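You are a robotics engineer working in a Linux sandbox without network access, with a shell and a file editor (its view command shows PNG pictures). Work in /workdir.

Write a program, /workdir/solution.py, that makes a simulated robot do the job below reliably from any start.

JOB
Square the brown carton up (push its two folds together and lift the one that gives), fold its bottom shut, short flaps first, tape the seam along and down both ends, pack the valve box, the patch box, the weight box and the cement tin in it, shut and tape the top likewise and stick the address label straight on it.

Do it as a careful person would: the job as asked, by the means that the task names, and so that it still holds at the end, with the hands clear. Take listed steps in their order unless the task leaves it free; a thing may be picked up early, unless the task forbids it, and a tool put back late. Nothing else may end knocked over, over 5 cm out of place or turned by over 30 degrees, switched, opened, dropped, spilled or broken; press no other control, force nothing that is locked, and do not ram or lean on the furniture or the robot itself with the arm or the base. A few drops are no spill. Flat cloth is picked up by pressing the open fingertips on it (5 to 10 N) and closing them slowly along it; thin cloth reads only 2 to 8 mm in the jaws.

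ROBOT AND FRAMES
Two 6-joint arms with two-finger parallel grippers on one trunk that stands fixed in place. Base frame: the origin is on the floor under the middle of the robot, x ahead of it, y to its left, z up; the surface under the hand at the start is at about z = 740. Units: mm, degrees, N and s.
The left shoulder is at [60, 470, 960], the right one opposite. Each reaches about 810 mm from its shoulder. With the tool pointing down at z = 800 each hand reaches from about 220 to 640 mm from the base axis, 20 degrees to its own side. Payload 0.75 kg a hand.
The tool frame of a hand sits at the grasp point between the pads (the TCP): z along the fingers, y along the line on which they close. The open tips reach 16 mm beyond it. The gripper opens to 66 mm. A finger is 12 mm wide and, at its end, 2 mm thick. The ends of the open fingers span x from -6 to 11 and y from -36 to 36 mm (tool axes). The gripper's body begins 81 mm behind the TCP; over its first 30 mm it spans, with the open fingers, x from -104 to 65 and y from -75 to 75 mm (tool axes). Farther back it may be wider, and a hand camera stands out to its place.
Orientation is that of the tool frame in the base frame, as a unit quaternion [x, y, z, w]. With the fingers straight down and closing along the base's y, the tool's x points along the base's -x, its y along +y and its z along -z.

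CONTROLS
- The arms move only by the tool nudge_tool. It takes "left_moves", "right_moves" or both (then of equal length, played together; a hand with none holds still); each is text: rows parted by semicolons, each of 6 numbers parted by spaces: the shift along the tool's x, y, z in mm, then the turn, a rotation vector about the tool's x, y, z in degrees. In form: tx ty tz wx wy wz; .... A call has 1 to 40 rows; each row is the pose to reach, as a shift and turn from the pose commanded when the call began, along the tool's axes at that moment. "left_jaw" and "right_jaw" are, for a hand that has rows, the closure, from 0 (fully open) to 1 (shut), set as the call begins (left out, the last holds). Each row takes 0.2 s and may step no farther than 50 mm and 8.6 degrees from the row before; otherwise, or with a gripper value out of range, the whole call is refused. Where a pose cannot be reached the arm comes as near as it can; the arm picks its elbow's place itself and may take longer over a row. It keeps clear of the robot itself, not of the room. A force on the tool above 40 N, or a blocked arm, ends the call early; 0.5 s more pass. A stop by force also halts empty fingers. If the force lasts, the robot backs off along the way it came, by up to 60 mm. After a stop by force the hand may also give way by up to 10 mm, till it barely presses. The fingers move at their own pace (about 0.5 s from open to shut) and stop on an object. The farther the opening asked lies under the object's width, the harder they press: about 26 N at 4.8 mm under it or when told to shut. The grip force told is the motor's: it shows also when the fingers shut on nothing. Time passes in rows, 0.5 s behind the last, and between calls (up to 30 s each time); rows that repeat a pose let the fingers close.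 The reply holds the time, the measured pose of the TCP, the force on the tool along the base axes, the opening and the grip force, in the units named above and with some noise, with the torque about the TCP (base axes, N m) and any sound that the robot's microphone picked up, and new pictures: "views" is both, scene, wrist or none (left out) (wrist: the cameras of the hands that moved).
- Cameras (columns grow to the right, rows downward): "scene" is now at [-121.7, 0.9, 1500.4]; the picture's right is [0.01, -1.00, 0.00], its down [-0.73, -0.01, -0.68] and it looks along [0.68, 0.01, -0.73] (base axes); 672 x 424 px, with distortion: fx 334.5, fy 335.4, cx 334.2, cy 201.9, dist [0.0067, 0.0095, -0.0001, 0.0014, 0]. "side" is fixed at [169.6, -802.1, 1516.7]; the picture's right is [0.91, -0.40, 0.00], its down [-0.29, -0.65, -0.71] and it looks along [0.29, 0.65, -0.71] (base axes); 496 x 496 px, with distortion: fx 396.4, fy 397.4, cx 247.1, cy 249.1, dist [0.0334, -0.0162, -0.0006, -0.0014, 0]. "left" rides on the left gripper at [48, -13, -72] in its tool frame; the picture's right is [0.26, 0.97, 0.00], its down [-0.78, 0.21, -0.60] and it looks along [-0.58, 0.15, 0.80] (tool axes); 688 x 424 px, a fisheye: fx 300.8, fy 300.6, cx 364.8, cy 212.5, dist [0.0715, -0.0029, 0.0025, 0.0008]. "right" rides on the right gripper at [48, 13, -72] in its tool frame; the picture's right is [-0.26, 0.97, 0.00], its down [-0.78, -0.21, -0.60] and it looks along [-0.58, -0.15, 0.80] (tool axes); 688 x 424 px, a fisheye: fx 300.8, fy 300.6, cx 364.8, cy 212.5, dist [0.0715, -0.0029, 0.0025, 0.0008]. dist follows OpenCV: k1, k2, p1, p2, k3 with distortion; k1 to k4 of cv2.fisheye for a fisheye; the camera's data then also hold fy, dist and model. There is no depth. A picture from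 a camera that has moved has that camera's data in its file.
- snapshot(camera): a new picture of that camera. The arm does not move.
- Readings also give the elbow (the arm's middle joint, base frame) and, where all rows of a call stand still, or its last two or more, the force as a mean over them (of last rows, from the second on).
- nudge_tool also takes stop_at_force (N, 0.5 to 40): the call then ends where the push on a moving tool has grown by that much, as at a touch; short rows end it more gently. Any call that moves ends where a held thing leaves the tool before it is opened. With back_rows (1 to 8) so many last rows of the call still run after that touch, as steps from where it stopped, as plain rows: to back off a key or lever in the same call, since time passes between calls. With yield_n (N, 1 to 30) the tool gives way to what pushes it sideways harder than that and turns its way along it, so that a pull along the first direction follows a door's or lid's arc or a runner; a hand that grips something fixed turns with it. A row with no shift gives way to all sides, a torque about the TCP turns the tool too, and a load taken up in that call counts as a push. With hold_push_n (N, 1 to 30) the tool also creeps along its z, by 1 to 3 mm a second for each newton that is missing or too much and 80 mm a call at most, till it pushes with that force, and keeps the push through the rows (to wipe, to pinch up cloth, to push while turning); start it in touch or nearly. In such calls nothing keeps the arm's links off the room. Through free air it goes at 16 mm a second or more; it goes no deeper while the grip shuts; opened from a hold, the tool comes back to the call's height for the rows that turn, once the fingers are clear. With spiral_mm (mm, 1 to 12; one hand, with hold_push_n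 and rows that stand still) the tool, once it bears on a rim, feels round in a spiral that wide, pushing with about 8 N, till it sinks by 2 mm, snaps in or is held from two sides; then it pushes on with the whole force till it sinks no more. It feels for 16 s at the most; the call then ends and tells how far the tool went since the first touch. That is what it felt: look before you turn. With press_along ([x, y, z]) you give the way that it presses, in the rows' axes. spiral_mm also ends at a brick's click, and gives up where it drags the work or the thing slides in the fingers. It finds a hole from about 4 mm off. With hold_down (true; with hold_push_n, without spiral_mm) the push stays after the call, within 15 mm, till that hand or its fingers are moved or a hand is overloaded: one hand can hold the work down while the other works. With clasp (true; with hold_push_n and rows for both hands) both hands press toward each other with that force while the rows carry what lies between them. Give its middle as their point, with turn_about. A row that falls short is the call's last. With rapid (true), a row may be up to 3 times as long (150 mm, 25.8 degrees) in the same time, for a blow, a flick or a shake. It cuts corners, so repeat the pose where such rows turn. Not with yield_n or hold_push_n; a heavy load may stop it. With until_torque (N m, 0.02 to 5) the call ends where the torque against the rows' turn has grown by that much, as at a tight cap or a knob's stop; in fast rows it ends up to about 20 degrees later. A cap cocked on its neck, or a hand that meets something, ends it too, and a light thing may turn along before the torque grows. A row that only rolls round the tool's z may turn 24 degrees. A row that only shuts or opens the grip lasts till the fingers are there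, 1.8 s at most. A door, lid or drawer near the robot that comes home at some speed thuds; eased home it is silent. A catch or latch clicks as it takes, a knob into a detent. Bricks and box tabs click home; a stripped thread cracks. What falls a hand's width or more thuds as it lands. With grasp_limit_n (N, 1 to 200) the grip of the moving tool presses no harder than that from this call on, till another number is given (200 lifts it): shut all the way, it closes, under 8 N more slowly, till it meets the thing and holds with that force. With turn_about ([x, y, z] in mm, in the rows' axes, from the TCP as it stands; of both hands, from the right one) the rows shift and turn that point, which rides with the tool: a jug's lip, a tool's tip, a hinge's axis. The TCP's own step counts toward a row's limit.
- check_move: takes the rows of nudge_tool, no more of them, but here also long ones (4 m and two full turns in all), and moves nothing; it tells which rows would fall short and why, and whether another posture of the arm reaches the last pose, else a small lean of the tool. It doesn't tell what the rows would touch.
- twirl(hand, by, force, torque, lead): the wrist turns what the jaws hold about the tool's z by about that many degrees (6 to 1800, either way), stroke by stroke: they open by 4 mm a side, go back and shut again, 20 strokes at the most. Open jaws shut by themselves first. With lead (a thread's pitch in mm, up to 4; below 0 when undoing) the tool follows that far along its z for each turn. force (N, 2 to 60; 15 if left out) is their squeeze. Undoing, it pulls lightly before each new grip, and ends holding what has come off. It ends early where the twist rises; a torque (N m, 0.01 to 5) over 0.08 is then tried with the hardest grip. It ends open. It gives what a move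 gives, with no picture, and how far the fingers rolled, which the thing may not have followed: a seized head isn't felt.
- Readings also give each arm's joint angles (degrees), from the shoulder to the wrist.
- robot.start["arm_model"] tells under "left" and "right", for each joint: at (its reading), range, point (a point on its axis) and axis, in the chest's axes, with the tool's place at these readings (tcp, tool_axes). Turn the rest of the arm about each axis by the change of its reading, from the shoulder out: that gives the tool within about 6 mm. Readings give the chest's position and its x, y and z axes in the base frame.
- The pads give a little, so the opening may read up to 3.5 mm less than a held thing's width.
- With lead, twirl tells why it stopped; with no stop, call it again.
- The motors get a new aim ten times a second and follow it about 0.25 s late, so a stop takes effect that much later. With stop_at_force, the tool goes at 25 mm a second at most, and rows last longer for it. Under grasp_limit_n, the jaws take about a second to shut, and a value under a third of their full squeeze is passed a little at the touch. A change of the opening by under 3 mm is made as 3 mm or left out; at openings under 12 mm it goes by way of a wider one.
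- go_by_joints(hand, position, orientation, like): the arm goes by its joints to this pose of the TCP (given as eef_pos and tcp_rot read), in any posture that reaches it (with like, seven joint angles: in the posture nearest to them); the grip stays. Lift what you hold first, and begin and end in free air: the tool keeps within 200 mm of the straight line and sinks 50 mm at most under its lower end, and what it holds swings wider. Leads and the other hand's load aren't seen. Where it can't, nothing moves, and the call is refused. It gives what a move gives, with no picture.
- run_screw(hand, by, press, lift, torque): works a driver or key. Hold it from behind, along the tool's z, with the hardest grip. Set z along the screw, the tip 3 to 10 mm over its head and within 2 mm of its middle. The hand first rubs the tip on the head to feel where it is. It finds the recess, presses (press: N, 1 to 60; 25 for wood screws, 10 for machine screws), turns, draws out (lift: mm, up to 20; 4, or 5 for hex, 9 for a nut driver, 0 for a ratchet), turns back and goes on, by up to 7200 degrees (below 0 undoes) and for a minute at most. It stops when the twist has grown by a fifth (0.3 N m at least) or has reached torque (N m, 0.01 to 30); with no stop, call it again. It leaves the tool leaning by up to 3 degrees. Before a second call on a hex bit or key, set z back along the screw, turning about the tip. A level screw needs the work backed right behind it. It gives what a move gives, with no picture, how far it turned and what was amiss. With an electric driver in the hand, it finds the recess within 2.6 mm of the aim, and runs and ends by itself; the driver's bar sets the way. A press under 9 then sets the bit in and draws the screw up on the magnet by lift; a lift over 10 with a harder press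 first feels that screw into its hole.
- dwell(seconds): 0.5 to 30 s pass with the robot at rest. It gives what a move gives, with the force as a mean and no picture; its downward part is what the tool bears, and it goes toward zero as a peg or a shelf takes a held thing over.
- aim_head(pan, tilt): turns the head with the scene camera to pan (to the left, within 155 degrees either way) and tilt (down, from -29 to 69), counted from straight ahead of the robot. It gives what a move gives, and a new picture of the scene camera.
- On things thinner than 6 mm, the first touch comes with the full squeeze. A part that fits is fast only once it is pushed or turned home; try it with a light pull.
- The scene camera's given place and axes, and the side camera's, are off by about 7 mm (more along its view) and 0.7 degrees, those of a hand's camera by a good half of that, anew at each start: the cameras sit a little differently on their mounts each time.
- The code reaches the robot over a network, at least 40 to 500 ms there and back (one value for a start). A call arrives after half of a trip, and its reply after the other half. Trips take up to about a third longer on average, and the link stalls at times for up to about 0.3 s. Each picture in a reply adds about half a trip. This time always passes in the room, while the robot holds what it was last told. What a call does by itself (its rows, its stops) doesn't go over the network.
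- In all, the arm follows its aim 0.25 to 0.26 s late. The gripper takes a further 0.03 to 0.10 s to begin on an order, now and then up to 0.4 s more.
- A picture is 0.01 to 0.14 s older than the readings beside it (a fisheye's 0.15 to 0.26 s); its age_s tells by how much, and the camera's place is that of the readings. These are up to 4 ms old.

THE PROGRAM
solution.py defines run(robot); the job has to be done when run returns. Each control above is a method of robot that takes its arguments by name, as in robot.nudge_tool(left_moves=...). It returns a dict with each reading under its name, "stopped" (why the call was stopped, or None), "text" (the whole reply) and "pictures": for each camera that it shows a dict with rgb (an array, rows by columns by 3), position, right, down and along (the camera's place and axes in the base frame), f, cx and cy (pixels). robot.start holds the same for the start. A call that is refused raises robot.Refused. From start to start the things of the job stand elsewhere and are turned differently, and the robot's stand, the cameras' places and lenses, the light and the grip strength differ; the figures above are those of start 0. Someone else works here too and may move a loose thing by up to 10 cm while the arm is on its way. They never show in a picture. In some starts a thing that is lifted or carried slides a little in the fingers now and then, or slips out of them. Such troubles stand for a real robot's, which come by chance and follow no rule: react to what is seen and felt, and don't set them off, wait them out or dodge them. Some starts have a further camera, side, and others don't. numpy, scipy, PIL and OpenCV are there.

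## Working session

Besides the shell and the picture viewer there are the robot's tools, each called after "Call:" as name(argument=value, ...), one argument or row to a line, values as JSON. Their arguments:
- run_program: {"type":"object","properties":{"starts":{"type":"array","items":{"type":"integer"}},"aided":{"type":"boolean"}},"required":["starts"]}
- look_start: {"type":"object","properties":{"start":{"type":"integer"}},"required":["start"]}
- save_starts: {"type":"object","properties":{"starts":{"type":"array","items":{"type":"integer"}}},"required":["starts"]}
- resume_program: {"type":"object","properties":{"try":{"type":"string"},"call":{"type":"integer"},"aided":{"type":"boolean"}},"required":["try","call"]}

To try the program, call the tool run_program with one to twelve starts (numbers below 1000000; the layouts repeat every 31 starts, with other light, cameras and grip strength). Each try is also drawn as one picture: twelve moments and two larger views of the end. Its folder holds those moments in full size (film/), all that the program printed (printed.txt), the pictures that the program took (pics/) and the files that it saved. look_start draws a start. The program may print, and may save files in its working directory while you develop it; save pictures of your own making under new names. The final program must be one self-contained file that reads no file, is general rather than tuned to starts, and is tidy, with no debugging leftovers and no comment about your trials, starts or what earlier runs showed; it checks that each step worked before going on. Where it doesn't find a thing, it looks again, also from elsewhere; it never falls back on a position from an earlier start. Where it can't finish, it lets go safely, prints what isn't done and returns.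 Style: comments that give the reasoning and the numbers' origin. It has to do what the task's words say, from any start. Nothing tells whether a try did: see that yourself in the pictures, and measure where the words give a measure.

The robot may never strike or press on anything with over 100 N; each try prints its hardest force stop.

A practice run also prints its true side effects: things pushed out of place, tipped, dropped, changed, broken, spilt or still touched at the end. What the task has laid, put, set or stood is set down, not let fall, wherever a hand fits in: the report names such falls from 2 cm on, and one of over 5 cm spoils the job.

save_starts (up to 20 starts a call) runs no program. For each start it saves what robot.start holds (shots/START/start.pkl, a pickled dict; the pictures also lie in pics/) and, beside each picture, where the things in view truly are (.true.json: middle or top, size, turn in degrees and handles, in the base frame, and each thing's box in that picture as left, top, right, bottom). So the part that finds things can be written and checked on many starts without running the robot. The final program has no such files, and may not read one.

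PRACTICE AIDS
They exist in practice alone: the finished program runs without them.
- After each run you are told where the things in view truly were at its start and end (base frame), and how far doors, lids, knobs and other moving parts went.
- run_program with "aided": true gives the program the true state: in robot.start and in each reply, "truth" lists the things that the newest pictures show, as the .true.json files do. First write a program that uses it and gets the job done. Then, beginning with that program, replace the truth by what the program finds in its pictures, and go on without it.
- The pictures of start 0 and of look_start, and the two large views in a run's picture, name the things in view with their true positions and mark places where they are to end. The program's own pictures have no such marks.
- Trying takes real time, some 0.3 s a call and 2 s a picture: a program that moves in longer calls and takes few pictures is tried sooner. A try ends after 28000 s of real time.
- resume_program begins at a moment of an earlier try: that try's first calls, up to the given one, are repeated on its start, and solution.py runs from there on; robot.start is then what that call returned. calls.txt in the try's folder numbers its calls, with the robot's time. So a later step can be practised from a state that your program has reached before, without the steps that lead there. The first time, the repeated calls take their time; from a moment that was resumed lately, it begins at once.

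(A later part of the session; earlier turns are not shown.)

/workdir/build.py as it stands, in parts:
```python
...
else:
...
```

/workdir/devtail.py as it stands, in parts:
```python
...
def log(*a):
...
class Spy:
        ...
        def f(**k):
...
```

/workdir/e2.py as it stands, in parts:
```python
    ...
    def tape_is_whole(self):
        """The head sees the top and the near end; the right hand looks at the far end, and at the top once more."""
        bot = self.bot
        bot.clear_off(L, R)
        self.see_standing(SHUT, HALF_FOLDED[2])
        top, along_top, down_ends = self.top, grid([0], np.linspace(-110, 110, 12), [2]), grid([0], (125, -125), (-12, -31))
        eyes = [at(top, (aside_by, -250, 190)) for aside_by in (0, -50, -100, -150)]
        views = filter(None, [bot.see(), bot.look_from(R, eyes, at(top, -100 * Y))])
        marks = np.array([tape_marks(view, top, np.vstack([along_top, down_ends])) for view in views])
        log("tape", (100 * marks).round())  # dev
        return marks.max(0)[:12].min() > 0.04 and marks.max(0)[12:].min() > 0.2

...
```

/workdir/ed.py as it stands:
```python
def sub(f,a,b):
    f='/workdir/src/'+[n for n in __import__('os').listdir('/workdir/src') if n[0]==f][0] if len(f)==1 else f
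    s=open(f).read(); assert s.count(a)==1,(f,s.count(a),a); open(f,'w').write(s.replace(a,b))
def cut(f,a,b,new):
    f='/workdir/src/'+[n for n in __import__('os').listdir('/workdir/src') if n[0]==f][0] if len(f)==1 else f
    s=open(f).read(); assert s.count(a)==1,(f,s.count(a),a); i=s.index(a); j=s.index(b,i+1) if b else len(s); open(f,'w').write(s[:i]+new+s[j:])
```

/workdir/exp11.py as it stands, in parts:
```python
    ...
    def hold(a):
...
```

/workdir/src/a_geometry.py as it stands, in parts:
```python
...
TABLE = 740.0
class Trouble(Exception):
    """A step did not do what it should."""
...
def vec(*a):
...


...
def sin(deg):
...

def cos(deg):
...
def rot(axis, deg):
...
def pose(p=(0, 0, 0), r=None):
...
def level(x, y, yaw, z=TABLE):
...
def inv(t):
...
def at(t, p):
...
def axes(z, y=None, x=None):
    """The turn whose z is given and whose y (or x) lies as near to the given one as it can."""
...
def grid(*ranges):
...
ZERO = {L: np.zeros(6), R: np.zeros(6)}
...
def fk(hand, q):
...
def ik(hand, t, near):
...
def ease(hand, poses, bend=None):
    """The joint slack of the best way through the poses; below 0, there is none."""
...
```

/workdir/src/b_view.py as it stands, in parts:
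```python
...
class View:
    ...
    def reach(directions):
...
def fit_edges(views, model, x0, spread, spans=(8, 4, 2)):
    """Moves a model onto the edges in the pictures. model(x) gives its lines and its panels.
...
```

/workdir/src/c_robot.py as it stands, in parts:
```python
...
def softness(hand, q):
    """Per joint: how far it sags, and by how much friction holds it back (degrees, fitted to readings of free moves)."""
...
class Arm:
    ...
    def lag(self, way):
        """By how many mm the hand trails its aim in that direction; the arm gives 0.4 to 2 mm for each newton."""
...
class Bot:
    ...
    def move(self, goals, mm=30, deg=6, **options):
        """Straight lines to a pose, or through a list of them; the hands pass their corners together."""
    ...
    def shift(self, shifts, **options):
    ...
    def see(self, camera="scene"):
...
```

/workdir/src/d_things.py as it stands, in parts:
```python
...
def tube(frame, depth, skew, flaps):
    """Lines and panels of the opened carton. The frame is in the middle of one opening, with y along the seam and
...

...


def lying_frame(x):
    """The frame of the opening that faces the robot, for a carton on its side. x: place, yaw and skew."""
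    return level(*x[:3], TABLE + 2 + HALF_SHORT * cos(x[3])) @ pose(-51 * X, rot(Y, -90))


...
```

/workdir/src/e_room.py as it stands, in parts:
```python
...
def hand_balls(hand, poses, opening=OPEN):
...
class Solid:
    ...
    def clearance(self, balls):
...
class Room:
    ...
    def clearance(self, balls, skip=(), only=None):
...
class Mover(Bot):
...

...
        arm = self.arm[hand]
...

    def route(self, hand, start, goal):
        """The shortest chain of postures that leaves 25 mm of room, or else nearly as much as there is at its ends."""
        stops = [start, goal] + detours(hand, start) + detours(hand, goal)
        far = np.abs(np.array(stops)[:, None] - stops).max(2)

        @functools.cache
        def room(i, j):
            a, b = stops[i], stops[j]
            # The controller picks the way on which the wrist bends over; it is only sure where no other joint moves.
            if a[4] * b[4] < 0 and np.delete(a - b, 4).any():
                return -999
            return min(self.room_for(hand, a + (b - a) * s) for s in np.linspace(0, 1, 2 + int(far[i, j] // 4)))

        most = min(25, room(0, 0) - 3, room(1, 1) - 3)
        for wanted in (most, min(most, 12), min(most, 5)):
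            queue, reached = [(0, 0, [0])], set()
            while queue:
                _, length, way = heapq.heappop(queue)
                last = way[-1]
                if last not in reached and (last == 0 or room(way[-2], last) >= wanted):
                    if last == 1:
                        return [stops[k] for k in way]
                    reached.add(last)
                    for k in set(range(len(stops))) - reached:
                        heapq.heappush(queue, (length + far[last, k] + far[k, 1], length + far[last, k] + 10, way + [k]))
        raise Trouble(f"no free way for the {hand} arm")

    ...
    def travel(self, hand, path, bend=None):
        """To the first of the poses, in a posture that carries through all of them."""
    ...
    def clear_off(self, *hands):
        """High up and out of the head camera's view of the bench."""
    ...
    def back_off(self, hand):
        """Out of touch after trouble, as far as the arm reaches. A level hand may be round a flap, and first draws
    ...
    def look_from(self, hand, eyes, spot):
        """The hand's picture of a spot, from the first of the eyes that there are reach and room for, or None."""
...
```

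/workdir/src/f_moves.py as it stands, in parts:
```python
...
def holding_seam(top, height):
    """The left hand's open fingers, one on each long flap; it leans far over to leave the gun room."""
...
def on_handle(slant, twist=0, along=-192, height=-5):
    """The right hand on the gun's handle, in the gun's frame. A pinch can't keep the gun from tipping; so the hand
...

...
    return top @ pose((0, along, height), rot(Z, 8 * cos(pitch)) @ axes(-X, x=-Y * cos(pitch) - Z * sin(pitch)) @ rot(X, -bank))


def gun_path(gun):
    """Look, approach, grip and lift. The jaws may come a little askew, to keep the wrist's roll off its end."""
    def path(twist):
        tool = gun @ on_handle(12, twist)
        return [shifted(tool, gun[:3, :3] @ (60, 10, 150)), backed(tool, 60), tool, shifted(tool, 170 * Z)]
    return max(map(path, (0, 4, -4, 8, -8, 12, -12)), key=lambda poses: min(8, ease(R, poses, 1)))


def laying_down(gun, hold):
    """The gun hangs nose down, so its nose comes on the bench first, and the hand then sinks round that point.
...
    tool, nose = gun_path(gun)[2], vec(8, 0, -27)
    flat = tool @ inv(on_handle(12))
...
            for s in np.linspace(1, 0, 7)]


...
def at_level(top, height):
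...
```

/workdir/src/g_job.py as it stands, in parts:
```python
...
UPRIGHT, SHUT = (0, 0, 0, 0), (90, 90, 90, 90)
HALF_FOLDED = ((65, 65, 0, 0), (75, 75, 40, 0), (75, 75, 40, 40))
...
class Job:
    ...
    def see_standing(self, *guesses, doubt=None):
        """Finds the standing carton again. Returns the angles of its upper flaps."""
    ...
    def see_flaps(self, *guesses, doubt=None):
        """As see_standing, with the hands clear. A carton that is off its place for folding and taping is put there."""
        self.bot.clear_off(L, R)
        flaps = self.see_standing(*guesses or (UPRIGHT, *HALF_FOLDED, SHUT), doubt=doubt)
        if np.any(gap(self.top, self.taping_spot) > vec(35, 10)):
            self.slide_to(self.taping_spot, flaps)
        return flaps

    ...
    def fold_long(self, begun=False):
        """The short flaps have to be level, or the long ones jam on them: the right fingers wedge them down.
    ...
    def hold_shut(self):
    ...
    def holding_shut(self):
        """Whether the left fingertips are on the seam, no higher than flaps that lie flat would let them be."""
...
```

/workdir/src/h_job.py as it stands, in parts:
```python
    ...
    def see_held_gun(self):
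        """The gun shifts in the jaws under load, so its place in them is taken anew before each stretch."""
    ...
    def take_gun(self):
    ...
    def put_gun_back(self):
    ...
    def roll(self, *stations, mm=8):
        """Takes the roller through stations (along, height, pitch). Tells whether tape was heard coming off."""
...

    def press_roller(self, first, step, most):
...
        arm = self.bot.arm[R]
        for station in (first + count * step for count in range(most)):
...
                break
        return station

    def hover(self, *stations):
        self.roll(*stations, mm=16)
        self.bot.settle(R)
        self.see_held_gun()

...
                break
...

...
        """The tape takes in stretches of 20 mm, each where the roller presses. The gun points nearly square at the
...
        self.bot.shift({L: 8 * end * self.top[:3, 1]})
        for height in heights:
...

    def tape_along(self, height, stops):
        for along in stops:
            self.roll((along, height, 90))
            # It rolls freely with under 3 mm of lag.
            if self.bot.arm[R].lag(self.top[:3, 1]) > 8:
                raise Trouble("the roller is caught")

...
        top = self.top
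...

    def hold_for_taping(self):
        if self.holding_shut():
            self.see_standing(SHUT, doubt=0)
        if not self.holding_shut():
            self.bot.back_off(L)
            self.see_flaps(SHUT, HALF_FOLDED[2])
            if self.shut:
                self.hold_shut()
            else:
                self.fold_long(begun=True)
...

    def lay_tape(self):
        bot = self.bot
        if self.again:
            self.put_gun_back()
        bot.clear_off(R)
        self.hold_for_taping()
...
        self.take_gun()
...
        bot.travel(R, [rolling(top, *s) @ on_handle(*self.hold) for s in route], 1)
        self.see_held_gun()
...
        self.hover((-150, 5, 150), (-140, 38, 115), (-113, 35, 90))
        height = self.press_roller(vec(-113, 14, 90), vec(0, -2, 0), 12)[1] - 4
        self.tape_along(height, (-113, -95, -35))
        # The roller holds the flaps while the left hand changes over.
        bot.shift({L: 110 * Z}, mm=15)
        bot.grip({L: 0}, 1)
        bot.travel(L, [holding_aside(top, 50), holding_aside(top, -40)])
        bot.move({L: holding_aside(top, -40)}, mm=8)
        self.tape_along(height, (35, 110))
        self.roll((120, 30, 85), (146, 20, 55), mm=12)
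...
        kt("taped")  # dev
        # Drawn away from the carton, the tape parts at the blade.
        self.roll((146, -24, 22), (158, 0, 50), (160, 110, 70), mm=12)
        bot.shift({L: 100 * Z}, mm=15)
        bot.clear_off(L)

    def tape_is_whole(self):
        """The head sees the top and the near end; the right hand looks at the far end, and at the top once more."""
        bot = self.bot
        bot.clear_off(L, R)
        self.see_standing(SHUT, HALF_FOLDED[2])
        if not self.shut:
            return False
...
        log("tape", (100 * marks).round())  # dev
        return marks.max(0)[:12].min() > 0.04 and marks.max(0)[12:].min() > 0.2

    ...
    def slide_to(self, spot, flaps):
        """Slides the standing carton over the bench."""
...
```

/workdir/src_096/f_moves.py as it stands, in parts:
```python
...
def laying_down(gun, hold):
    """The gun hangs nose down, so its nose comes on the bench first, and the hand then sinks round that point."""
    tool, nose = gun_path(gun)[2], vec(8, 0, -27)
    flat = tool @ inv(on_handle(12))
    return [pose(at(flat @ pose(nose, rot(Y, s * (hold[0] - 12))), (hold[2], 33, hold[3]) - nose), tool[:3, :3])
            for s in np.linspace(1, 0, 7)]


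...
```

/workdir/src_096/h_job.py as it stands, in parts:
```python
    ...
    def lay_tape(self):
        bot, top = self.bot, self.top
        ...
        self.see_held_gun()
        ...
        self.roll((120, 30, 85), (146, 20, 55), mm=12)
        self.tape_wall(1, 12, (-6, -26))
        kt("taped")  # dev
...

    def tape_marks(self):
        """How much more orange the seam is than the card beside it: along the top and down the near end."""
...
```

```bash
cd /workdir; cat > /tmp/e.py <<'E'
from ed import *
cut('f','def rolling(','def gun_path','''def rolling(top, along, height, pitch, bank=0.0):
    """The gun's frame with its roller over the seam. At pitch 0 its nose points to the carton's -y, at 90 down; the
    bank lifts the hand. At the carton's ends the handle swings a little toward the robot, or the arm would not reach."""
    return top @ pose((0, along, height), rot(Z, 8 * cos(pitch)) @ axes(-X, x=-Y * cos(pitch) - Z * sin(pitch)) @ rot(X, -bank))


''')
sub('f','''    """The gun hangs nose down, so its nose comes on the bench first, and the hand then sinks round that point."""
    tool, nose = gun_path(gun)[2], vec(8, 0, -27)
    flat = tool @ inv(on_handle(12))
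    return [pose(at(flat @ pose(nose, rot(Y, s * (hold[0] - 12))), (hold[2], 33, hold[3]) - nose), tool[:3, :3])
''','''    """The gun hangs nose down, so its nose comes on the bench first, and the hand then sinks round that point.
    However deep the grip, the fingertips stay off the bench."""
    tool, nose = gun_path(gun)[2], vec(8, 0, -27)
    flat = tool @ inv(on_handle(12))
    return [pose(at(flat @ pose(nose, rot(Y, s * (hold[0] - 12))), (hold[2], 33, max(hold[3], -9)) - nose), tool[:3, :3])
''')
sub('d','''def lying_frame(x):''','''def shut_model(top):
    """x: shift and turn from top, and lift."""
    return lambda x: tube(top @ level(*x), top[2, 3] - TABLE, 0, (90, 90, 90, 90))


def lying_frame(x):''')
sub('e','''    def route(self, hand, start, goal):''','''    def over_stand(self, hand, tool):
        """Whether the hand clears the stand at that pose, also by the controller's own reckoning and margin."""
        arm = self.arm[hand]
        q = ik(hand, tool, arm.q)
        return q is not None and all(self.room.clearance(hand_balls(hand, [t], arm.width), only=("stand",)) > margin
                                     for t, margin in ((tool, 10), (fk(hand, q - ZERO[hand] - softness(hand, q)[0]), 34)))

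    def route(self, hand, start, goal):''')
sub('g','''            self.put_gun_back()
            self.slide_to(self.taping_spot, flaps)''','''            self.slide_to(self.taping_spot, flaps)''')
cut('h','''    def press_roller(self''','''    def hover(self''','''    def press_roller(self, first, step, most):
        """Presses harder step by step till the tape is heard to take, which needs 3 to 5 N, or till the arm or the grip
        gives. Returns that station."""
        arm = self.bot.arm[R]
        for station in (first + count * step for count in range(most)):
            if self.roll(station, mm=4) or arm.lag(self.top[:3, :3] @ (0, *step[:2])) > 10 or arm.width > arm.load_width + 0.8:
                break
        return station

''')
cut('h','''    def tape_wall(self''','''    def tape_along(self''','''    def flattest(self, height):
        """Height, pitch and bank at the near end. The flatter the gun lies, the harder it can press before it twists in
        the jaws; but on the upright carton the hand then comes down on the robot's stand."""
        for pitch, bank in [(5, 0), (5, 10)] + [(pitch, 20) for pitch in range(5, 20)]:
            tools = [rolling(self.top, along, height, pitch, bank) @ on_handle(*self.hold) for along in (148, 125)]
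            if ease(R, tools, 1) > 3 and all(self.bot.over_stand(R, tool) for tool in tools):
                break
        return height, pitch, bank

    def tape_wall(self, end, heights, attitude):
        """The tape takes in stretches of 20 mm, each where the roller presses. The gun points nearly square at the
        wall, and the left hand pushes back against it. attitude(height) gives height, pitch and bank."""
        arm, along = self.bot.arm[R], 135 * end
        self.hover((148 * end, *attitude(heights[0])))
        self.bot.shift({L: 8 * end * self.top[:3, 1]})
        for height in heights:
            if arm.width > arm.load_width + 0.5:
                along = 135 * end
                self.hover((148 * end, *attitude(height)))
            along = self.press_roller(vec(along + 2.5 * end, *attitude(height)), vec(-2.5 * end, 0, 0, 0), 9)[0]

''')
cut('h','''    def hold_for_taping''','''        height = self.press_roller(vec(-113''','''    def see_far_end(self):
        """The right hand's picture of the shut carton, and the carton's frame in it. That is within 2 mm of where this
        hand will find it, while the head's may be 8 mm off."""
        top = self.top
        view = self.bot.look_from(R, [at(top, (aside_by, -250, 190)) for aside_by in (0, -50, -100, -150)], at(top, -100 * Y))
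        if view is None:
            raise Trouble("the carton's far end is out of reach")
        x, support = max((fit_edges([view], shut_model(top), guess, (6, 6, 2, 3), (16, 8, 4, 2))
                          for guess in grid([0], (-8, 0, 8), [0], [2])), key=lambda f: f[1])
        log("far end", x, "%.2f" % support)  # dev
        return view, top @ level(*x) if support > 0.2 else top

    def hold_for_taping(self):
        if self.holding_shut():
            self.see_standing(SHUT, doubt=0)
        if not self.holding_shut():
            self.bot.back_off(L)
            self.see_flaps(SHUT, HALF_FOLDED[2])
            if self.shut:
                self.hold_shut()
            else:
                self.fold_long(begun=True)
        self.bot.move({L: holding_seam(self.top, -55)}, mm=8)

    def lay_tape(self):
        bot = self.bot
        if self.again:
            self.put_gun_back()
        bot.clear_off(R)
        self.hold_for_taping()
        top = self.top = at_level(self.see_far_end()[1], self.top[2, 3] - TABLE)
        self.take_gun()
        route = [(-200, 20, 135), (-150, -26, 153), (-113, 35, 90), (110, 0, 90), (148, -6, 12, 10), (160, 110, 70)]
        bot.travel(R, [rolling(top, *s) @ on_handle(*self.hold) for s in route], 1)
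        self.see_held_gun()
        self.tape_wall(-1, (-26, -6), lambda height: (height, 153, 0))
        self.hover((-150, 5, 150), (-140, 38, 115), (-113, 35, 90))
''')
sub('h','self.tape_wall(1, 12, (-6, -26))','self.tape_wall(1, (-6, -26), self.flattest)')
cut('h','''        top, along_top, down_ends =''','''        log("tape",''','''        spots = np.vstack([grid([0], np.linspace(-110, 110, 12), [2]), grid([0], (125, -125), (-12, -31))])
        marks = np.array([tape_marks(view, top, spots) for view, top in ((bot.see(), self.top), self.see_far_end())])
''')
E
python3 /tmp/e.py; sed -n '/def lay_tape/,/def finish_taping/p' src/h_job.py; python3 build.py dev from=106_start8:7 tries=2 stop=19
```

```text
    def lay_tape(self):
        bot = self.bot
        if self.again:
            self.put_gun_back()
        bot.clear_off(R)
        self.hold_for_taping()
        top = self.top = at_level(self.see_far_end()[1], self.top[2, 3] - TABLE)
        self.take_gun()
        route = [(-200, 20, 135), (-150, -26, 153), (-113, 35, 90), (110, 0, 90), (148, -6, 12, 10), (160, 110, 70)]
        bot.travel(R, [rolling(top, *s) @ on_handle(*self.hold) for s in route], 1)
        self.see_held_gun()
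        self.tape_wall(-1, (-26, -6), lambda height: (height, 153, 0))
        self.hover((-150, 5, 150), (-140, 38, 115), (-113, 35, 90))
        height = self.press_roller(vec(-113, 14, 90), vec(0, -2, 0), 12)[1] - 4
        self.tape_along(height, (-113, -95, -35))
        # The roller holds the flaps while the left hand changes over.
        bot.shift({L: 110 * Z}, mm=15)
        bot.grip({L: 0}, 1)
        bot.travel(L, [holding_aside(top, 50), holding_aside(top, -40)])
        bot.move({L: holding_aside(top, -40)}, mm=8)
        self.tape_along(height, (35, 110))
        self.roll((120, 30, 85), (146, 20, 55), mm=12)
        self.tape_wall(1, (-6, -26), self.flattest)
        kt("taped")  # dev
        # Drawn away from the carton, the tape parts at the blade.
        self.roll((146, -24, 22), (158, 0, 50), (160, 110, 70), mm=12)
        bot.shift({L: 100 * Z}, mm=15)
        bot.clear_off(L)

    def tape_is_whole(self):
        """The head sees the top and the near end; the right hand looks at the far end, and at the top once more."""
        bot = self.bot
        bot.clear_off(L, R)
        self.see_standing(SHUT, HALF_FOLDED[2])
        if not self.shut:
            return False
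        spots = np.vstack([grid([0], np.linspace(-110, 110, 12), [2]), grid([0], (125, -125), (-12, -31))])
        marks = np.array([tape_marks(view, top, spots) for view, top in ((bot.see(), self.top), self.see_far_end())])
        log("tape", (100 * marks).round())  # dev
        return marks.max(0)[:12].min() > 0.04 and marks.max(0)[12:].min() > 0.2

    def finish_taping(self):
resume try 106_start8 call 201
2667 lines
```

```bash
cd /workdir; ls; wc -l src/*
```

```text
an1.py
an10.py
an11.py
an2.py
an3.py
an4.py
an5.py
an6.py
an7.py
an8.py
an9.py
base.py
build.py
calib.py
cam.py
cur
dev.py
devtail.py
dry.py
dryall.sh
e1.py
e2.py
e3.py
e4.py
ed.py
exp0.py
exp1.py
exp10.py
exp11.py
exp12.py
exp13.py
exp14.py
exp15.py
exp16.py
exp17.py
exp18.py
exp19.py
exp2.py
exp20.py
exp21.py
exp22.py
exp23.py
exp24.py
exp25.py
exp26.py
exp27.py
exp3.py
exp4.py
exp40.py
exp5.py
exp6.py
exp7.py
exp8.py
exp9.py
feas.py
kin.py
last.sh
lay.py
lint.py
log.txt
lt.py
mk.py
mock.py
mont.py
peek.py
pics
runs
s1.py
s2.py
shots
solution.py
src
src_096
start0
t0.py
t1.py
t10.py
t11.py
t12.py
t13.py
t14.py
t15.py
t16.py
t17.py
t18.py
t19.py
t2.py
t20.py
t21.py
t22.py
t23.py
t24.py
t25.py
t26.py
t27.py
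t28.py
t29.py
t3.py
t30.py
t31.py
t32.py
t33.py
t4.py
t5.py
t6.py
t7.py
t8.py
t9.py
v
x1.py
x2.py
x3.py
x4.py
x_l1.py
x_l2.py
x_p.py
xb.py
   235 src/a_geometry.py
   289 src/b_view.py
   300 src/c_robot.py
   199 src/d_things.py
   231 src/e_room.py
   268 src/f_moves.py
   575 src/g_job.py
   457 src/h_job.py
  2554 total
```

```bash
cd /workdir; cat src/h_job.py
```

```text
    # ------------------------------------------------------------ taping

    def see_gun(self, *views):
        """Looks for the gun lying as it should: in the given pictures, and then in the head's and the right hand's."""
        gun = next((gun for gun in map(find_gun, itertools.chain(views, self.bot.views(R, RIGHT_SPOTS[:2]))) if gun is not None), None)
        if gun is not None:
            self.note_gun(gun)
        return gun is not None

    def fetching_way(self, gun):
        """Straight to its place if there are reach and room for that, and else part of the way."""
        def margin(path):
            return min(ease(R, path), self.room.clearance(hand_balls(R, path, 50), skip=("gun",)))

        self.note_gun(gun)
        hands = list(itertools.product((0, 20, -20), (1, -1)))
        whole = max((fetching(gun, self.gun_home, along, *hand, extra) for along in (-270, -252, -234) for hand in hands for extra in (0, 360)),
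                    key=lambda path: min(8, margin(path)))
        return whole if margin(whole) > 2 else max((pulling(gun, self.gun_home, *hand) for hand in hands), key=margin)

    def fetch_gun(self):
        """Makes sure that the gun lies where it belongs; it may have slipped out of the hand."""
        bot = self.bot
        for _ in range(4):
            if self.see_gun() and np.all(gap(self.gun, self.gun_home) < vec(35, 15)):
                return
            self.room.solids.pop("gun", None)
            gun = next((gun for gun in map(find_fallen_gun, bot.views(R, RIGHT_SPOTS)) if gun is not None), None)
            if gun is None:
                break
            bot.travel(R, self.fetching_way(gun))
            bot.grip({R: 50}, 3)
            closer = find_fallen_gun(bot.see(R))
            path = self.fetching_way(gun if closer is None else closer)
            bot.travel(R, path)
            bot.settle(R)
            bot.move({R: path[1]}, mm=12)
            del self.room.solids["gun"]
            bot.grip({R: 0}, 7, grasp_limit_n=200)
            rep("tail", [R])  # dev
            if abs(bot.arm[R].width - 22) < 5:
                bot.move({R: path[2:]}, mm=12, deg=5)
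            bot.grip({R: 50})
            bot.move({R: backed(bot.arm[R].aim, 90)}, mm=20)
        raise Trouble("the tape gun can't be put in its place")

    def see_held_gun(self):
        """The gun shifts in the jaws under load, so its place in them is taken anew before each stretch."""
        bot, arm = self.bot, self.bot.arm[R]
        bot.grip({R: 0}, 1)
        view, model = bot.see(R), held_gun_model(arm.pose)
        for along in (-196, -208, -184):
            x, support = max((fit_edges([view], model, guess, (4, 5, 5, 5), (24, 12, 6, 3))
                              for guess in grid((37, 43, 49), range(-16, 13, 4), [along], (-20, -14, -8, -2))), key=lambda f: f[1])
            log("held", x, "%.2f" % support, "w", arm.width, "roller", (inv(self.top) @ arm.pose @ inv(on_handle(*x)))[:3, 3])  # dev
            if support > 0.6:
                self.hold = x
                arm.carry(placed(inv(on_handle(*x)), GUN_BALLS))
                return
        raise Trouble("the tape gun isn't seen in the hand")

    def take_gun(self):
        bot, arm = self.bot, self.bot.arm[R]
        if "gun" not in self.room.solids:
            self.fetch_gun()
        for _ in range(3):
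            before = self.gun
            bot.travel(R, gun_path(before), 1)
            bot.grip({R: OPEN}, 2)
            if not self.see_gun(bot.see(R)):
                del self.room.solids["gun"]
                raise Trouble("the tape gun isn't seen")
            if gap(before, self.gun)[0] < 30:
                break
        self.gun_home = self.gun
        path = gun_path(self.gun)
        bot.travel(R, path[1:], 1)
        bot.settle(R)
        bot.move({R: path[2]}, mm=12)
        bot.settle(R)
        # A light grip lets the gun swing to its stop as it is lifted; only then is it gripped hard.
        bot.grip({R: 0}, 7, grasp_limit_n=14)
        if abs(arm.width - 22) > 5:
            raise Trouble("the tape gun's handle isn't in the jaws")
        del self.room.solids["gun"]
        self.hold = vec(48, 0, -194, -9)
        arm.carry(placed(inv(on_handle(*self.hold)), GUN_BALLS))
        bot.move({R: path[3]}, mm=12, rest=2)
        bot.grip({R: 0}, grasp_limit_n=200)
        self.see_held_gun()

    def put_gun_back(self):
        bot, arm = self.bot, self.bot.arm[R]
        if arm.load is not None:
            with contextlib.suppress(Trouble):
                self.see_held_gun()
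            path = laying_down(self.gun_home, self.hold)
            bot.travel(R, [shifted(path[0], 50 * Z)] + path, 1)
            bot.settle(R)
            bot.move({R: path}, mm=8, rest=1)
            rep("laid", [R])  # dev
            arm.load = None
            bot.grip({R: OPEN})
            bot.move({R: backed(path[-1], 90)}, mm=20)
        if self.gun_home is not None:
            self.fetch_gun()

    def roll(self, *stations, mm=8):
        """Takes the roller through stations (along, height, pitch). Tells whether tape was heard coming off."""
        bot, arm = self.bot, self.bot.arm[R]
        bot.heard.clear()
        bot.move({R: [rolling(self.top, *s) @ on_handle(*self.hold) for s in stations]}, mm=mm, deg=4)
        log(vec(*stations[-1]), "lag", self.top[:3, :3].T @ (arm.pose - arm.aim)[:3, 3], arm.width, *self.bot.heard)  # dev
        # As the handle twists in the jaws it pries them open, by 3 mm at 10 degrees.
        if arm.width > arm.load_width + 3:
            raise Trouble("the tape gun has caught on something")
        return "rip" in bot.heard

    def press_roller(self, first, step, most):
        """Presses harder step by step till the tape is heard to take, which needs 3 to 5 N, or till the arm or the grip
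        gives. Returns that station."""
        arm = self.bot.arm[R]
        for station in (first + count * step for count in range(most)):
            if self.roll(station, mm=4) or arm.lag(self.top[:3, :3] @ (0, *step[:2])) > 10 or arm.width > arm.load_width + 0.8:
                break
        return station

    def hover(self, *stations):
        self.roll(*stations, mm=16)
        self.bot.settle(R)
        self.see_held_gun()

    def flattest(self, height):
        """Height, pitch and bank at the near end. The flatter the gun lies, the harder it can press before it twists in
        the jaws; but on the upright carton the hand then comes down on the robot's stand."""
        for pitch, bank in [(5, 0), (5, 10)] + [(pitch, 20) for pitch in range(5, 20)]:
            tools = [rolling(self.top, along, height, pitch, bank) @ on_handle(*self.hold) for along in (148, 125)]
            if ease(R, tools, 1) > 3 and all(self.bot.over_stand(R, tool) for tool in tools):
                break
        return height, pitch, bank

    def tape_wall(self, end, heights, attitude):
        """The tape takes in stretches of 20 mm, each where the roller presses. The gun points nearly square at the
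        wall, and the left hand pushes back against it. attitude(height) gives height, pitch and bank."""
        arm, along = self.bot.arm[R], 135 * end
        self.hover((148 * end, *attitude(heights[0])))
        self.bot.shift({L: 8 * end * self.top[:3, 1]})
        for height in heights:
            if arm.width > arm.load_width + 0.5:
                along = 135 * end
                self.hover((148 * end, *attitude(height)))
            along = self.press_roller(vec(along + 2.5 * end, *attitude(height)), vec(-2.5 * end, 0, 0, 0), 9)[0]

    def tape_along(self, height, stops):
        for along in stops:
            self.roll((along, height, 90))
            # It rolls freely with under 3 mm of lag.
            if self.bot.arm[R].lag(self.top[:3, 1]) > 8:
                raise Trouble("the roller is caught")

    def see_far_end(self):
        """The right hand's picture of the shut carton, and the carton's frame in it. That is within 2 mm of where this
        hand will find it, while the head's may be 8 mm off."""
        top = self.top
        view = self.bot.look_from(R, [at(top, (aside_by, -250, 190)) for aside_by in (0, -50, -100, -150)], at(top, -100 * Y))
        if view is None:
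            raise Trouble("the carton's far end is out of reach")
        x, support = max((fit_edges([view], shut_model(top), guess, (6, 6, 2, 3), (16, 8, 4, 2))
                          for guess in grid([0], (-8, 0, 8), [0], [2])), key=lambda f: f[1])
        log("far end", x, "%.2f" % support)  # dev
        return view, top @ level(*x) if support > 0.2 else top

    def hold_for_taping(self):
        if self.holding_shut():
            self.see_standing(SHUT, doubt=0)
        if not self.holding_shut():
            self.bot.back_off(L)
            self.see_flaps(SHUT, HALF_FOLDED[2])
            if self.shut:
                self.hold_shut()
            else:
                self.fold_long(begun=True)
        self.bot.move({L: holding_seam(self.top, -55)}, mm=8)

    def lay_tape(self):
        bot = self.bot
        if self.again:
            self.put_gun_back()
        bot.clear_off(R)
        self.hold_for_taping()
        top = self.top = at_level(self.see_far_end()[1], self.top[2, 3] - TABLE)
        self.take_gun()
        route = [(-200, 20, 135), (-150, -26, 153), (-113, 35, 90), (110, 0, 90), (148, -6, 12, 10), (160, 110, 70)]
        bot.travel(R, [rolling(top, *s) @ on_handle(*self.hold) for s in route], 1)
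        self.see_held_gun()
        self.tape_wall(-1, (-26, -6), lambda height: (height, 153, 0))
        self.hover((-150, 5, 150), (-140, 38, 115), (-113, 35, 90))
        height = self.press_roller(vec(-113, 14, 90), vec(0, -2, 0), 12)[1] - 4
        self.tape_along(height, (-113, -95, -35))
        # The roller holds the flaps while the left hand changes over.
        bot.shift({L: 110 * Z}, mm=15)
        bot.grip({L: 0}, 1)
        bot.travel(L, [holding_aside(top, 50), holding_aside(top, -40)])
        bot.move({L: holding_aside(top, -40)}, mm=8)
        self.tape_along(height, (35, 110))
        self.roll((120, 30, 85), (146, 20, 55), mm=12)
        self.tape_wall(1, (-6, -26), self.flattest)
        kt("taped")  # dev
        # Drawn away from the carton, the tape parts at the blade.
        self.roll((146, -24, 22), (158, 0, 50), (160, 110, 70), mm=12)
        bot.shift({L: 100 * Z}, mm=15)
        bot.clear_off(L)

    def tape_is_whole(self):
        """The head sees the top and the near end; the right hand looks at the far end, and at the top once more."""
        bot = self.bot
        bot.clear_off(L, R)
        self.see_standing(SHUT, HALF_FOLDED[2])
        if not self.shut:
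            return False
        spots = np.vstack([grid([0], np.linspace(-110, 110, 12), [2]), grid([0], (125, -125), (-12, -31))])
        marks = np.array([tape_marks(view, top, spots) for view, top in ((bot.see(), self.top), self.see_far_end())])
        log("tape", (100 * marks).round())  # dev
        return marks.max(0)[:12].min() > 0.04 and marks.max(0)[12:].min() > 0.2

    def finish_taping(self):
        """A gap in the tape gets a second strip over it."""
        for strips in range(3):
            self.put_gun_back()
            if self.tape_is_whole():
                return
            print("tape has a gap")  # dev
            if strips < 2:
                self.lay_tape()
        raise Trouble("the tape has a gap")

    # ------------------------------------------------------------ moving the carton

    def clasp(self, hands, steps, jaws):
        """Takes the carton between the hands and through some steps. hands(*step, mm off the walls) gives their poses."""
        bot, way = self.bot, steps[0][0][:3, 1]

        def poses(some, out):
            return {hand: [hands(*step, out)[hand] for step in some] for hand in (L, R)}

        bot.grip(jaws, 1)
        for hand, beside in poses(steps, 18).items():
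            bot.travel(hand, [shifted(beside[0], 70 * Z)] + beside + poses(steps[-1:], -10)[hand])
        bot.move(poses(steps[:1], 18), mm=20)
        bot.settle(L, R)
        # 13 mm of give between the two arms clasps with about 10 N. With the joints' friction on top of it,
        # much more would read as a force stop; so the clasp is also eased for the last step.
        for out in range(-3, -22, -2):
            bot.move(poses(steps[:1], out), mm=6, rest=1)
            give = sum(arm.lag(MIRROR[hand] * way) for hand, arm in bot.arm.items())
            log("give", out, round(give, 1), *[arm.force for arm in bot.arm.values()])  # dev
            if give > 8:
                break
        else:
            raise Trouble("the carton isn't between the hands")
        out -= (13 - give) / 2
        held = poses(steps[:-1], out)
        bot.move({hand: held[hand] + poses(steps[-1:], out + 1.5)[hand] for hand in (L, R)}, mm=10, deg=5, rest=1)
        kt("carried"); rep()  # dev
        bot.move(poses(steps[-1:], 18), mm=5)
        bot.shift({L: 70 * Z, R: 70 * Z}, mm=12)

    def true_up(self):
        """The standing carton may have sheared, and its flaps would then jam. It is held for 5 s some way past square."""
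        for k in range(5):
            if abs(self.skew) < 5 + k / 2:
                return
            past = np.clip(-(0.3 + 0.2 * k) * self.skew, -15, 15)
            self.clasp(truing, [(at_level(self.top, ON_FLAPS - 24), twist) for twist in [self.skew] + [past] * 25 + [0]], {L: OPEN, R: 0})
            self.see_flaps()
        raise Trouble("the carton won't stand square")

    def slide_to(self, spot, flaps):
        """Slides the standing carton over the bench."""
        height = self.top[2, 3] - TABLE
        goal = at_level(spot, height)
        for slides in range(5):
            self.bot.clear_off(L, R)
            self.see_standing(flaps, doubt=1)
            far, turn = gap(self.top, goal)
            if far < 14 + 5 * slides and turn < 4 + slides:
                return
            route = [self.top, goal]
            # The tips can't hold the full carton sideways; so it is first turned the way that it is to go.
            if far > 50:
                way = (goal - self.top)[:3, 3]
                heading = np.clip(wrap(math.degrees(math.atan2(-way[0], way[1])), 180), 8, 40)
                route[1:1] = [level(*frame[:2, 3], heading, frame[2, 3]) for frame in route]
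            self.clasp(shoving, [(at_level(frame, height - 24),) for frame in chain(route, 40, 10)], {L: 0, R: OPEN})
            self.note_standing(goal, FLAP * cos(flaps[0]))
        raise Trouble("the carton won't slide to its place")

    def see_roll(self):
        """By how many degrees the taped carton is still to be turned over."""
        self.bot.clear_off(L, R)
        view, down, up = self.bot.see(), at_level(self.top, ON_FLAPS), at_level(self.top, ON_BOTTOM)
        fits = {180: self.fit_standing(view, down, [SHUT], 2), 0: self.fit_standing(view, up, [UPRIGHT], 2),
                90: locate(view, half_turned_model, [(*up[:2, 3], yaw_of(up))], (108, 108), 30, (8, 8, 3))}
        # Both ways up have much the same outline, so the light on the upper end has a say.
        even = looks_shut(view, level(*fits[0][0][:3], down[2, 3]))
        log("turned", even, {k: (f[0][:3], round(f[1], 2)) for k, f in fits.items()})  # dev
        roll = max(fits, key=lambda roll: fits[roll][1] - 0.08 * (roll == (0 if even else 180)))
        self.note_standing(level(*fits[roll][0][:3], (down if roll else up)[2, 3]) @ pose(24 * X * (roll == 90)), FLAP * (roll == 0))
        return roll

    def turn_over(self):
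        roll = self.see_roll() if self.again else 180
        if roll == 180:
            self.slide_to(self.packing_spot, SHUT)
        if roll:
            # With the tips far apart, only one of them would bear if the hand is a degree askew.
            self.clasp(turning, turning_steps(self.top, roll), {L: 0, R: 26})
            if self.see_roll():
                raise Trouble("the carton hasn't turned over")

    # ------------------------------------------------------------ packing

    def pack(self, name):
        bot = self.bot
        if name not in self.goods:
            return
        self.slide_to(self.packing_spot, UPRIGHT)
        # A good that has slipped or been moved may first need a better place, and the carton out of the way for that.
        if not self.packing(self.goods[name], self.top):
            if not self.parking(self.goods[name], self.top):
                self.slide_back()
            self.set_down(self.take(name, lambda good: self.parking(good, self.top)))
            self.slide_to(self.packing_spot, UPRIGHT)
        path = self.take(name, lambda good: self.packing(good, self.top))
        bot.travel(L, path)
        bot.settle(L)
        bot.move({L: [path[1], shifted(path[2], 25 * Z)]}, mm=14)
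        bot.settle(L)
        bot.move({L: shifted(path[2], -2 * Z)}, mm=6, rest=1)
        rep("put", [L])  # dev
        self.release()
        bot.move({L: path[1::-1]}, mm=16)
        self.see_good(name)
        if name in self.goods:
            raise Trouble(f"the {name} isn't in the carton")

    def slide_back(self):
        """The flaps are lower now, so the hand that folds them needs more room from the robot's own stand."""
        self.taping_spot = at_level(shifted(self.taping_spot, max(0, 400 - self.taping_spot[0, 3]) * X), ON_BOTTOM)
        self.slide_to(self.taping_spot, UPRIGHT)

    # ------------------------------------------------------------ the label

    def see_label(self):
        label = find_label(self.bot.see(), FEEDER_TOP, LABEL_WHITE, 0, lambda p: p[0] > 400 and on_bench(p))
        if label is None:
            raise Trouble("the label isn't seen on its feeder")
        log("label", label[:2, 3], round(yaw_of(label), 1))  # dev
        self.label, self.room.solids["feeder"] = label, feeder_solids(label)

    def take_label(self):
        """The fingers come askew by the twist; without it, the wrist would be straight over the carton."""
        bot = self.bot

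        def margin(choice):
            path = peeling(self.label, *choice)
            return min(self.room.clearance(hand_balls(L, path[:3], 26), skip=("feeder",)), ease(L, path), ease(L, sticking(self.top, choice[1])))

        for _ in range(3):
            bot.clear_off(L)
            self.see_label()
            choice = max(itertools.product((20, 30), (-38, -30, -22, 0, 15, 22)), key=margin)
            bot.travel(L, peeling(self.label, *choice))
            bot.grip({L: 26}, 3)
            x, support = fit_edges([bot.see(L)], label_model(FEEDER_TOP), (*self.label[:2, 3], yaw_of(self.label)), (4, 4, 2), (14, 8, 4))
            log("label way", choice, round(margin(choice)), x, "%.2f" % support)  # dev
            if support > 0.3:
                break
        path = peeling(level(*x, FEEDER_TOP) if support > 0.3 else self.label, *choice)
        for tool in path[1:3]:
            bot.move({L: tool}, mm=10)
            bot.settle(L)
        bot.grip({L: 0}, 6, grasp_limit_n=200)
        bot.move({L: path[3:]}, mm=6)
        bot.arm[L].carry(points_as_balls([(0, 0, 60)], 10))
        self.twist = choice[1]

    def see_held_label(self):
        """The label's turn and shift in the left fingers, as the right hand's camera sees it hanging."""
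        bot, top = self.bot, self.top
        bot.grip({R: OPEN}, 1)
        bot.travel(L, sticking(top, self.twist))
        for along, height in ((125, 85), (140, 70), (110, 100)):
            bot.travel(R, [dabbing(top, along, height), dabbing(top, 45, 0), dabbing(top, -50, 0)])
            bot.settle(L, R)
            bot.grip({L: 0}, 1)
            view, pinch = bot.see(R), bot.arm[L].pose @ inv(on_label(0, self.twist)) @ pose((15 - LABEL_HALF[0]) * X)
            x, support = max((fit_edges([view], held_label_model(pinch), guess, (6, 6, 8, 6), (24, 12, 6, 3))
                              for guess in grid((-6, 6), [0], (-12, 0, 12), (10, 17))), key=lambda f: f[1])
            log("held label", x, "%.2f" % support)  # dev
            if support > 0.45:
                return x[2], x[1]
        # If it is still on its feeder, the fingers have missed it.
        bot.clear_off(R, L)
        self.see_label()
        bot.arm[L].load = None
        raise Trouble("the label isn't in the fingers")

    def stick_label(self):
        bot = self.bot
        if self.label is None:
            return
        if bot.arm[L].load is None:
            bot.clear_off(L, R)
            self.see_standing(SHUT)
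            self.take_label()
        top = self.top
        turn, across = self.see_held_label()
        path = sticking(top, self.twist - turn, -across)
        bot.grip({R: 46}, 1)
        bot.move({L: path[0]})
        bot.settle(L)
        self.label = bot.arm[L].load = None
        bot.move({L: path[1:]}, mm=5)
        # The right hand presses the label down, and holds it while the left finger is drawn off the glue.
        # It dabs with about 10 N, as a wipe would drag the carton along.
        dabs = [[dabbing(top, along, height) for height in (12, -6, -6, 12)] for along in range(50, -51, -10)]
        bot.move({R: sum(dabs[:5], []) + dabs[5][:3]}, mm=9)
        bot.move({L: shifted(path[-1], 5 * Z)}, jaws={L: 14}, rest=3)
        bot.move({L: [shifted(path[-1], top[:3, :3] @ d) for d in ((0, 35, 7), (0, 65, 90))]}, mm=8)
        bot.move({R: dabs[5][3:] + sum(dabs[6:], []) + [dabbing(top, -50, 70)]}, mm=9)

    def check_label(self):
        bot = self.bot
        bot.clear_off(L, R)
        self.see_standing(SHUT)
        place = label_place(self.top)
        label = find_label(bot.see(), place[2, 3], LABEL_SHEET, yaw_of(place), lambda p: norm((p - place[:3, 3])[:2]) < 60)
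        if label is None:
            raise Trouble("the label isn't seen on the carton")
        log("stuck", (inv(place) @ label)[:2, 3], wrap(yaw_of(label) - yaw_of(place), 180), Spy.T.get("address label"))  # dev
        if abs(wrap(yaw_of(label) - yaw_of(place), 180)) > 8:
            raise Trouble("the label is askew")


def run(robot):
    job = Job(robot)
    steps = job.steps()
    for k, (_, step) in enumerate(steps):
        try:
            job.attempt(step)
        except Trouble as trouble:
            job.let_go()
            print(f"Stopped, as {trouble}. Not done: {'; '.join(words for words, _ in steps[k:])}.")
            return
    print("Done: the carton is packed, taped and labelled.")
```

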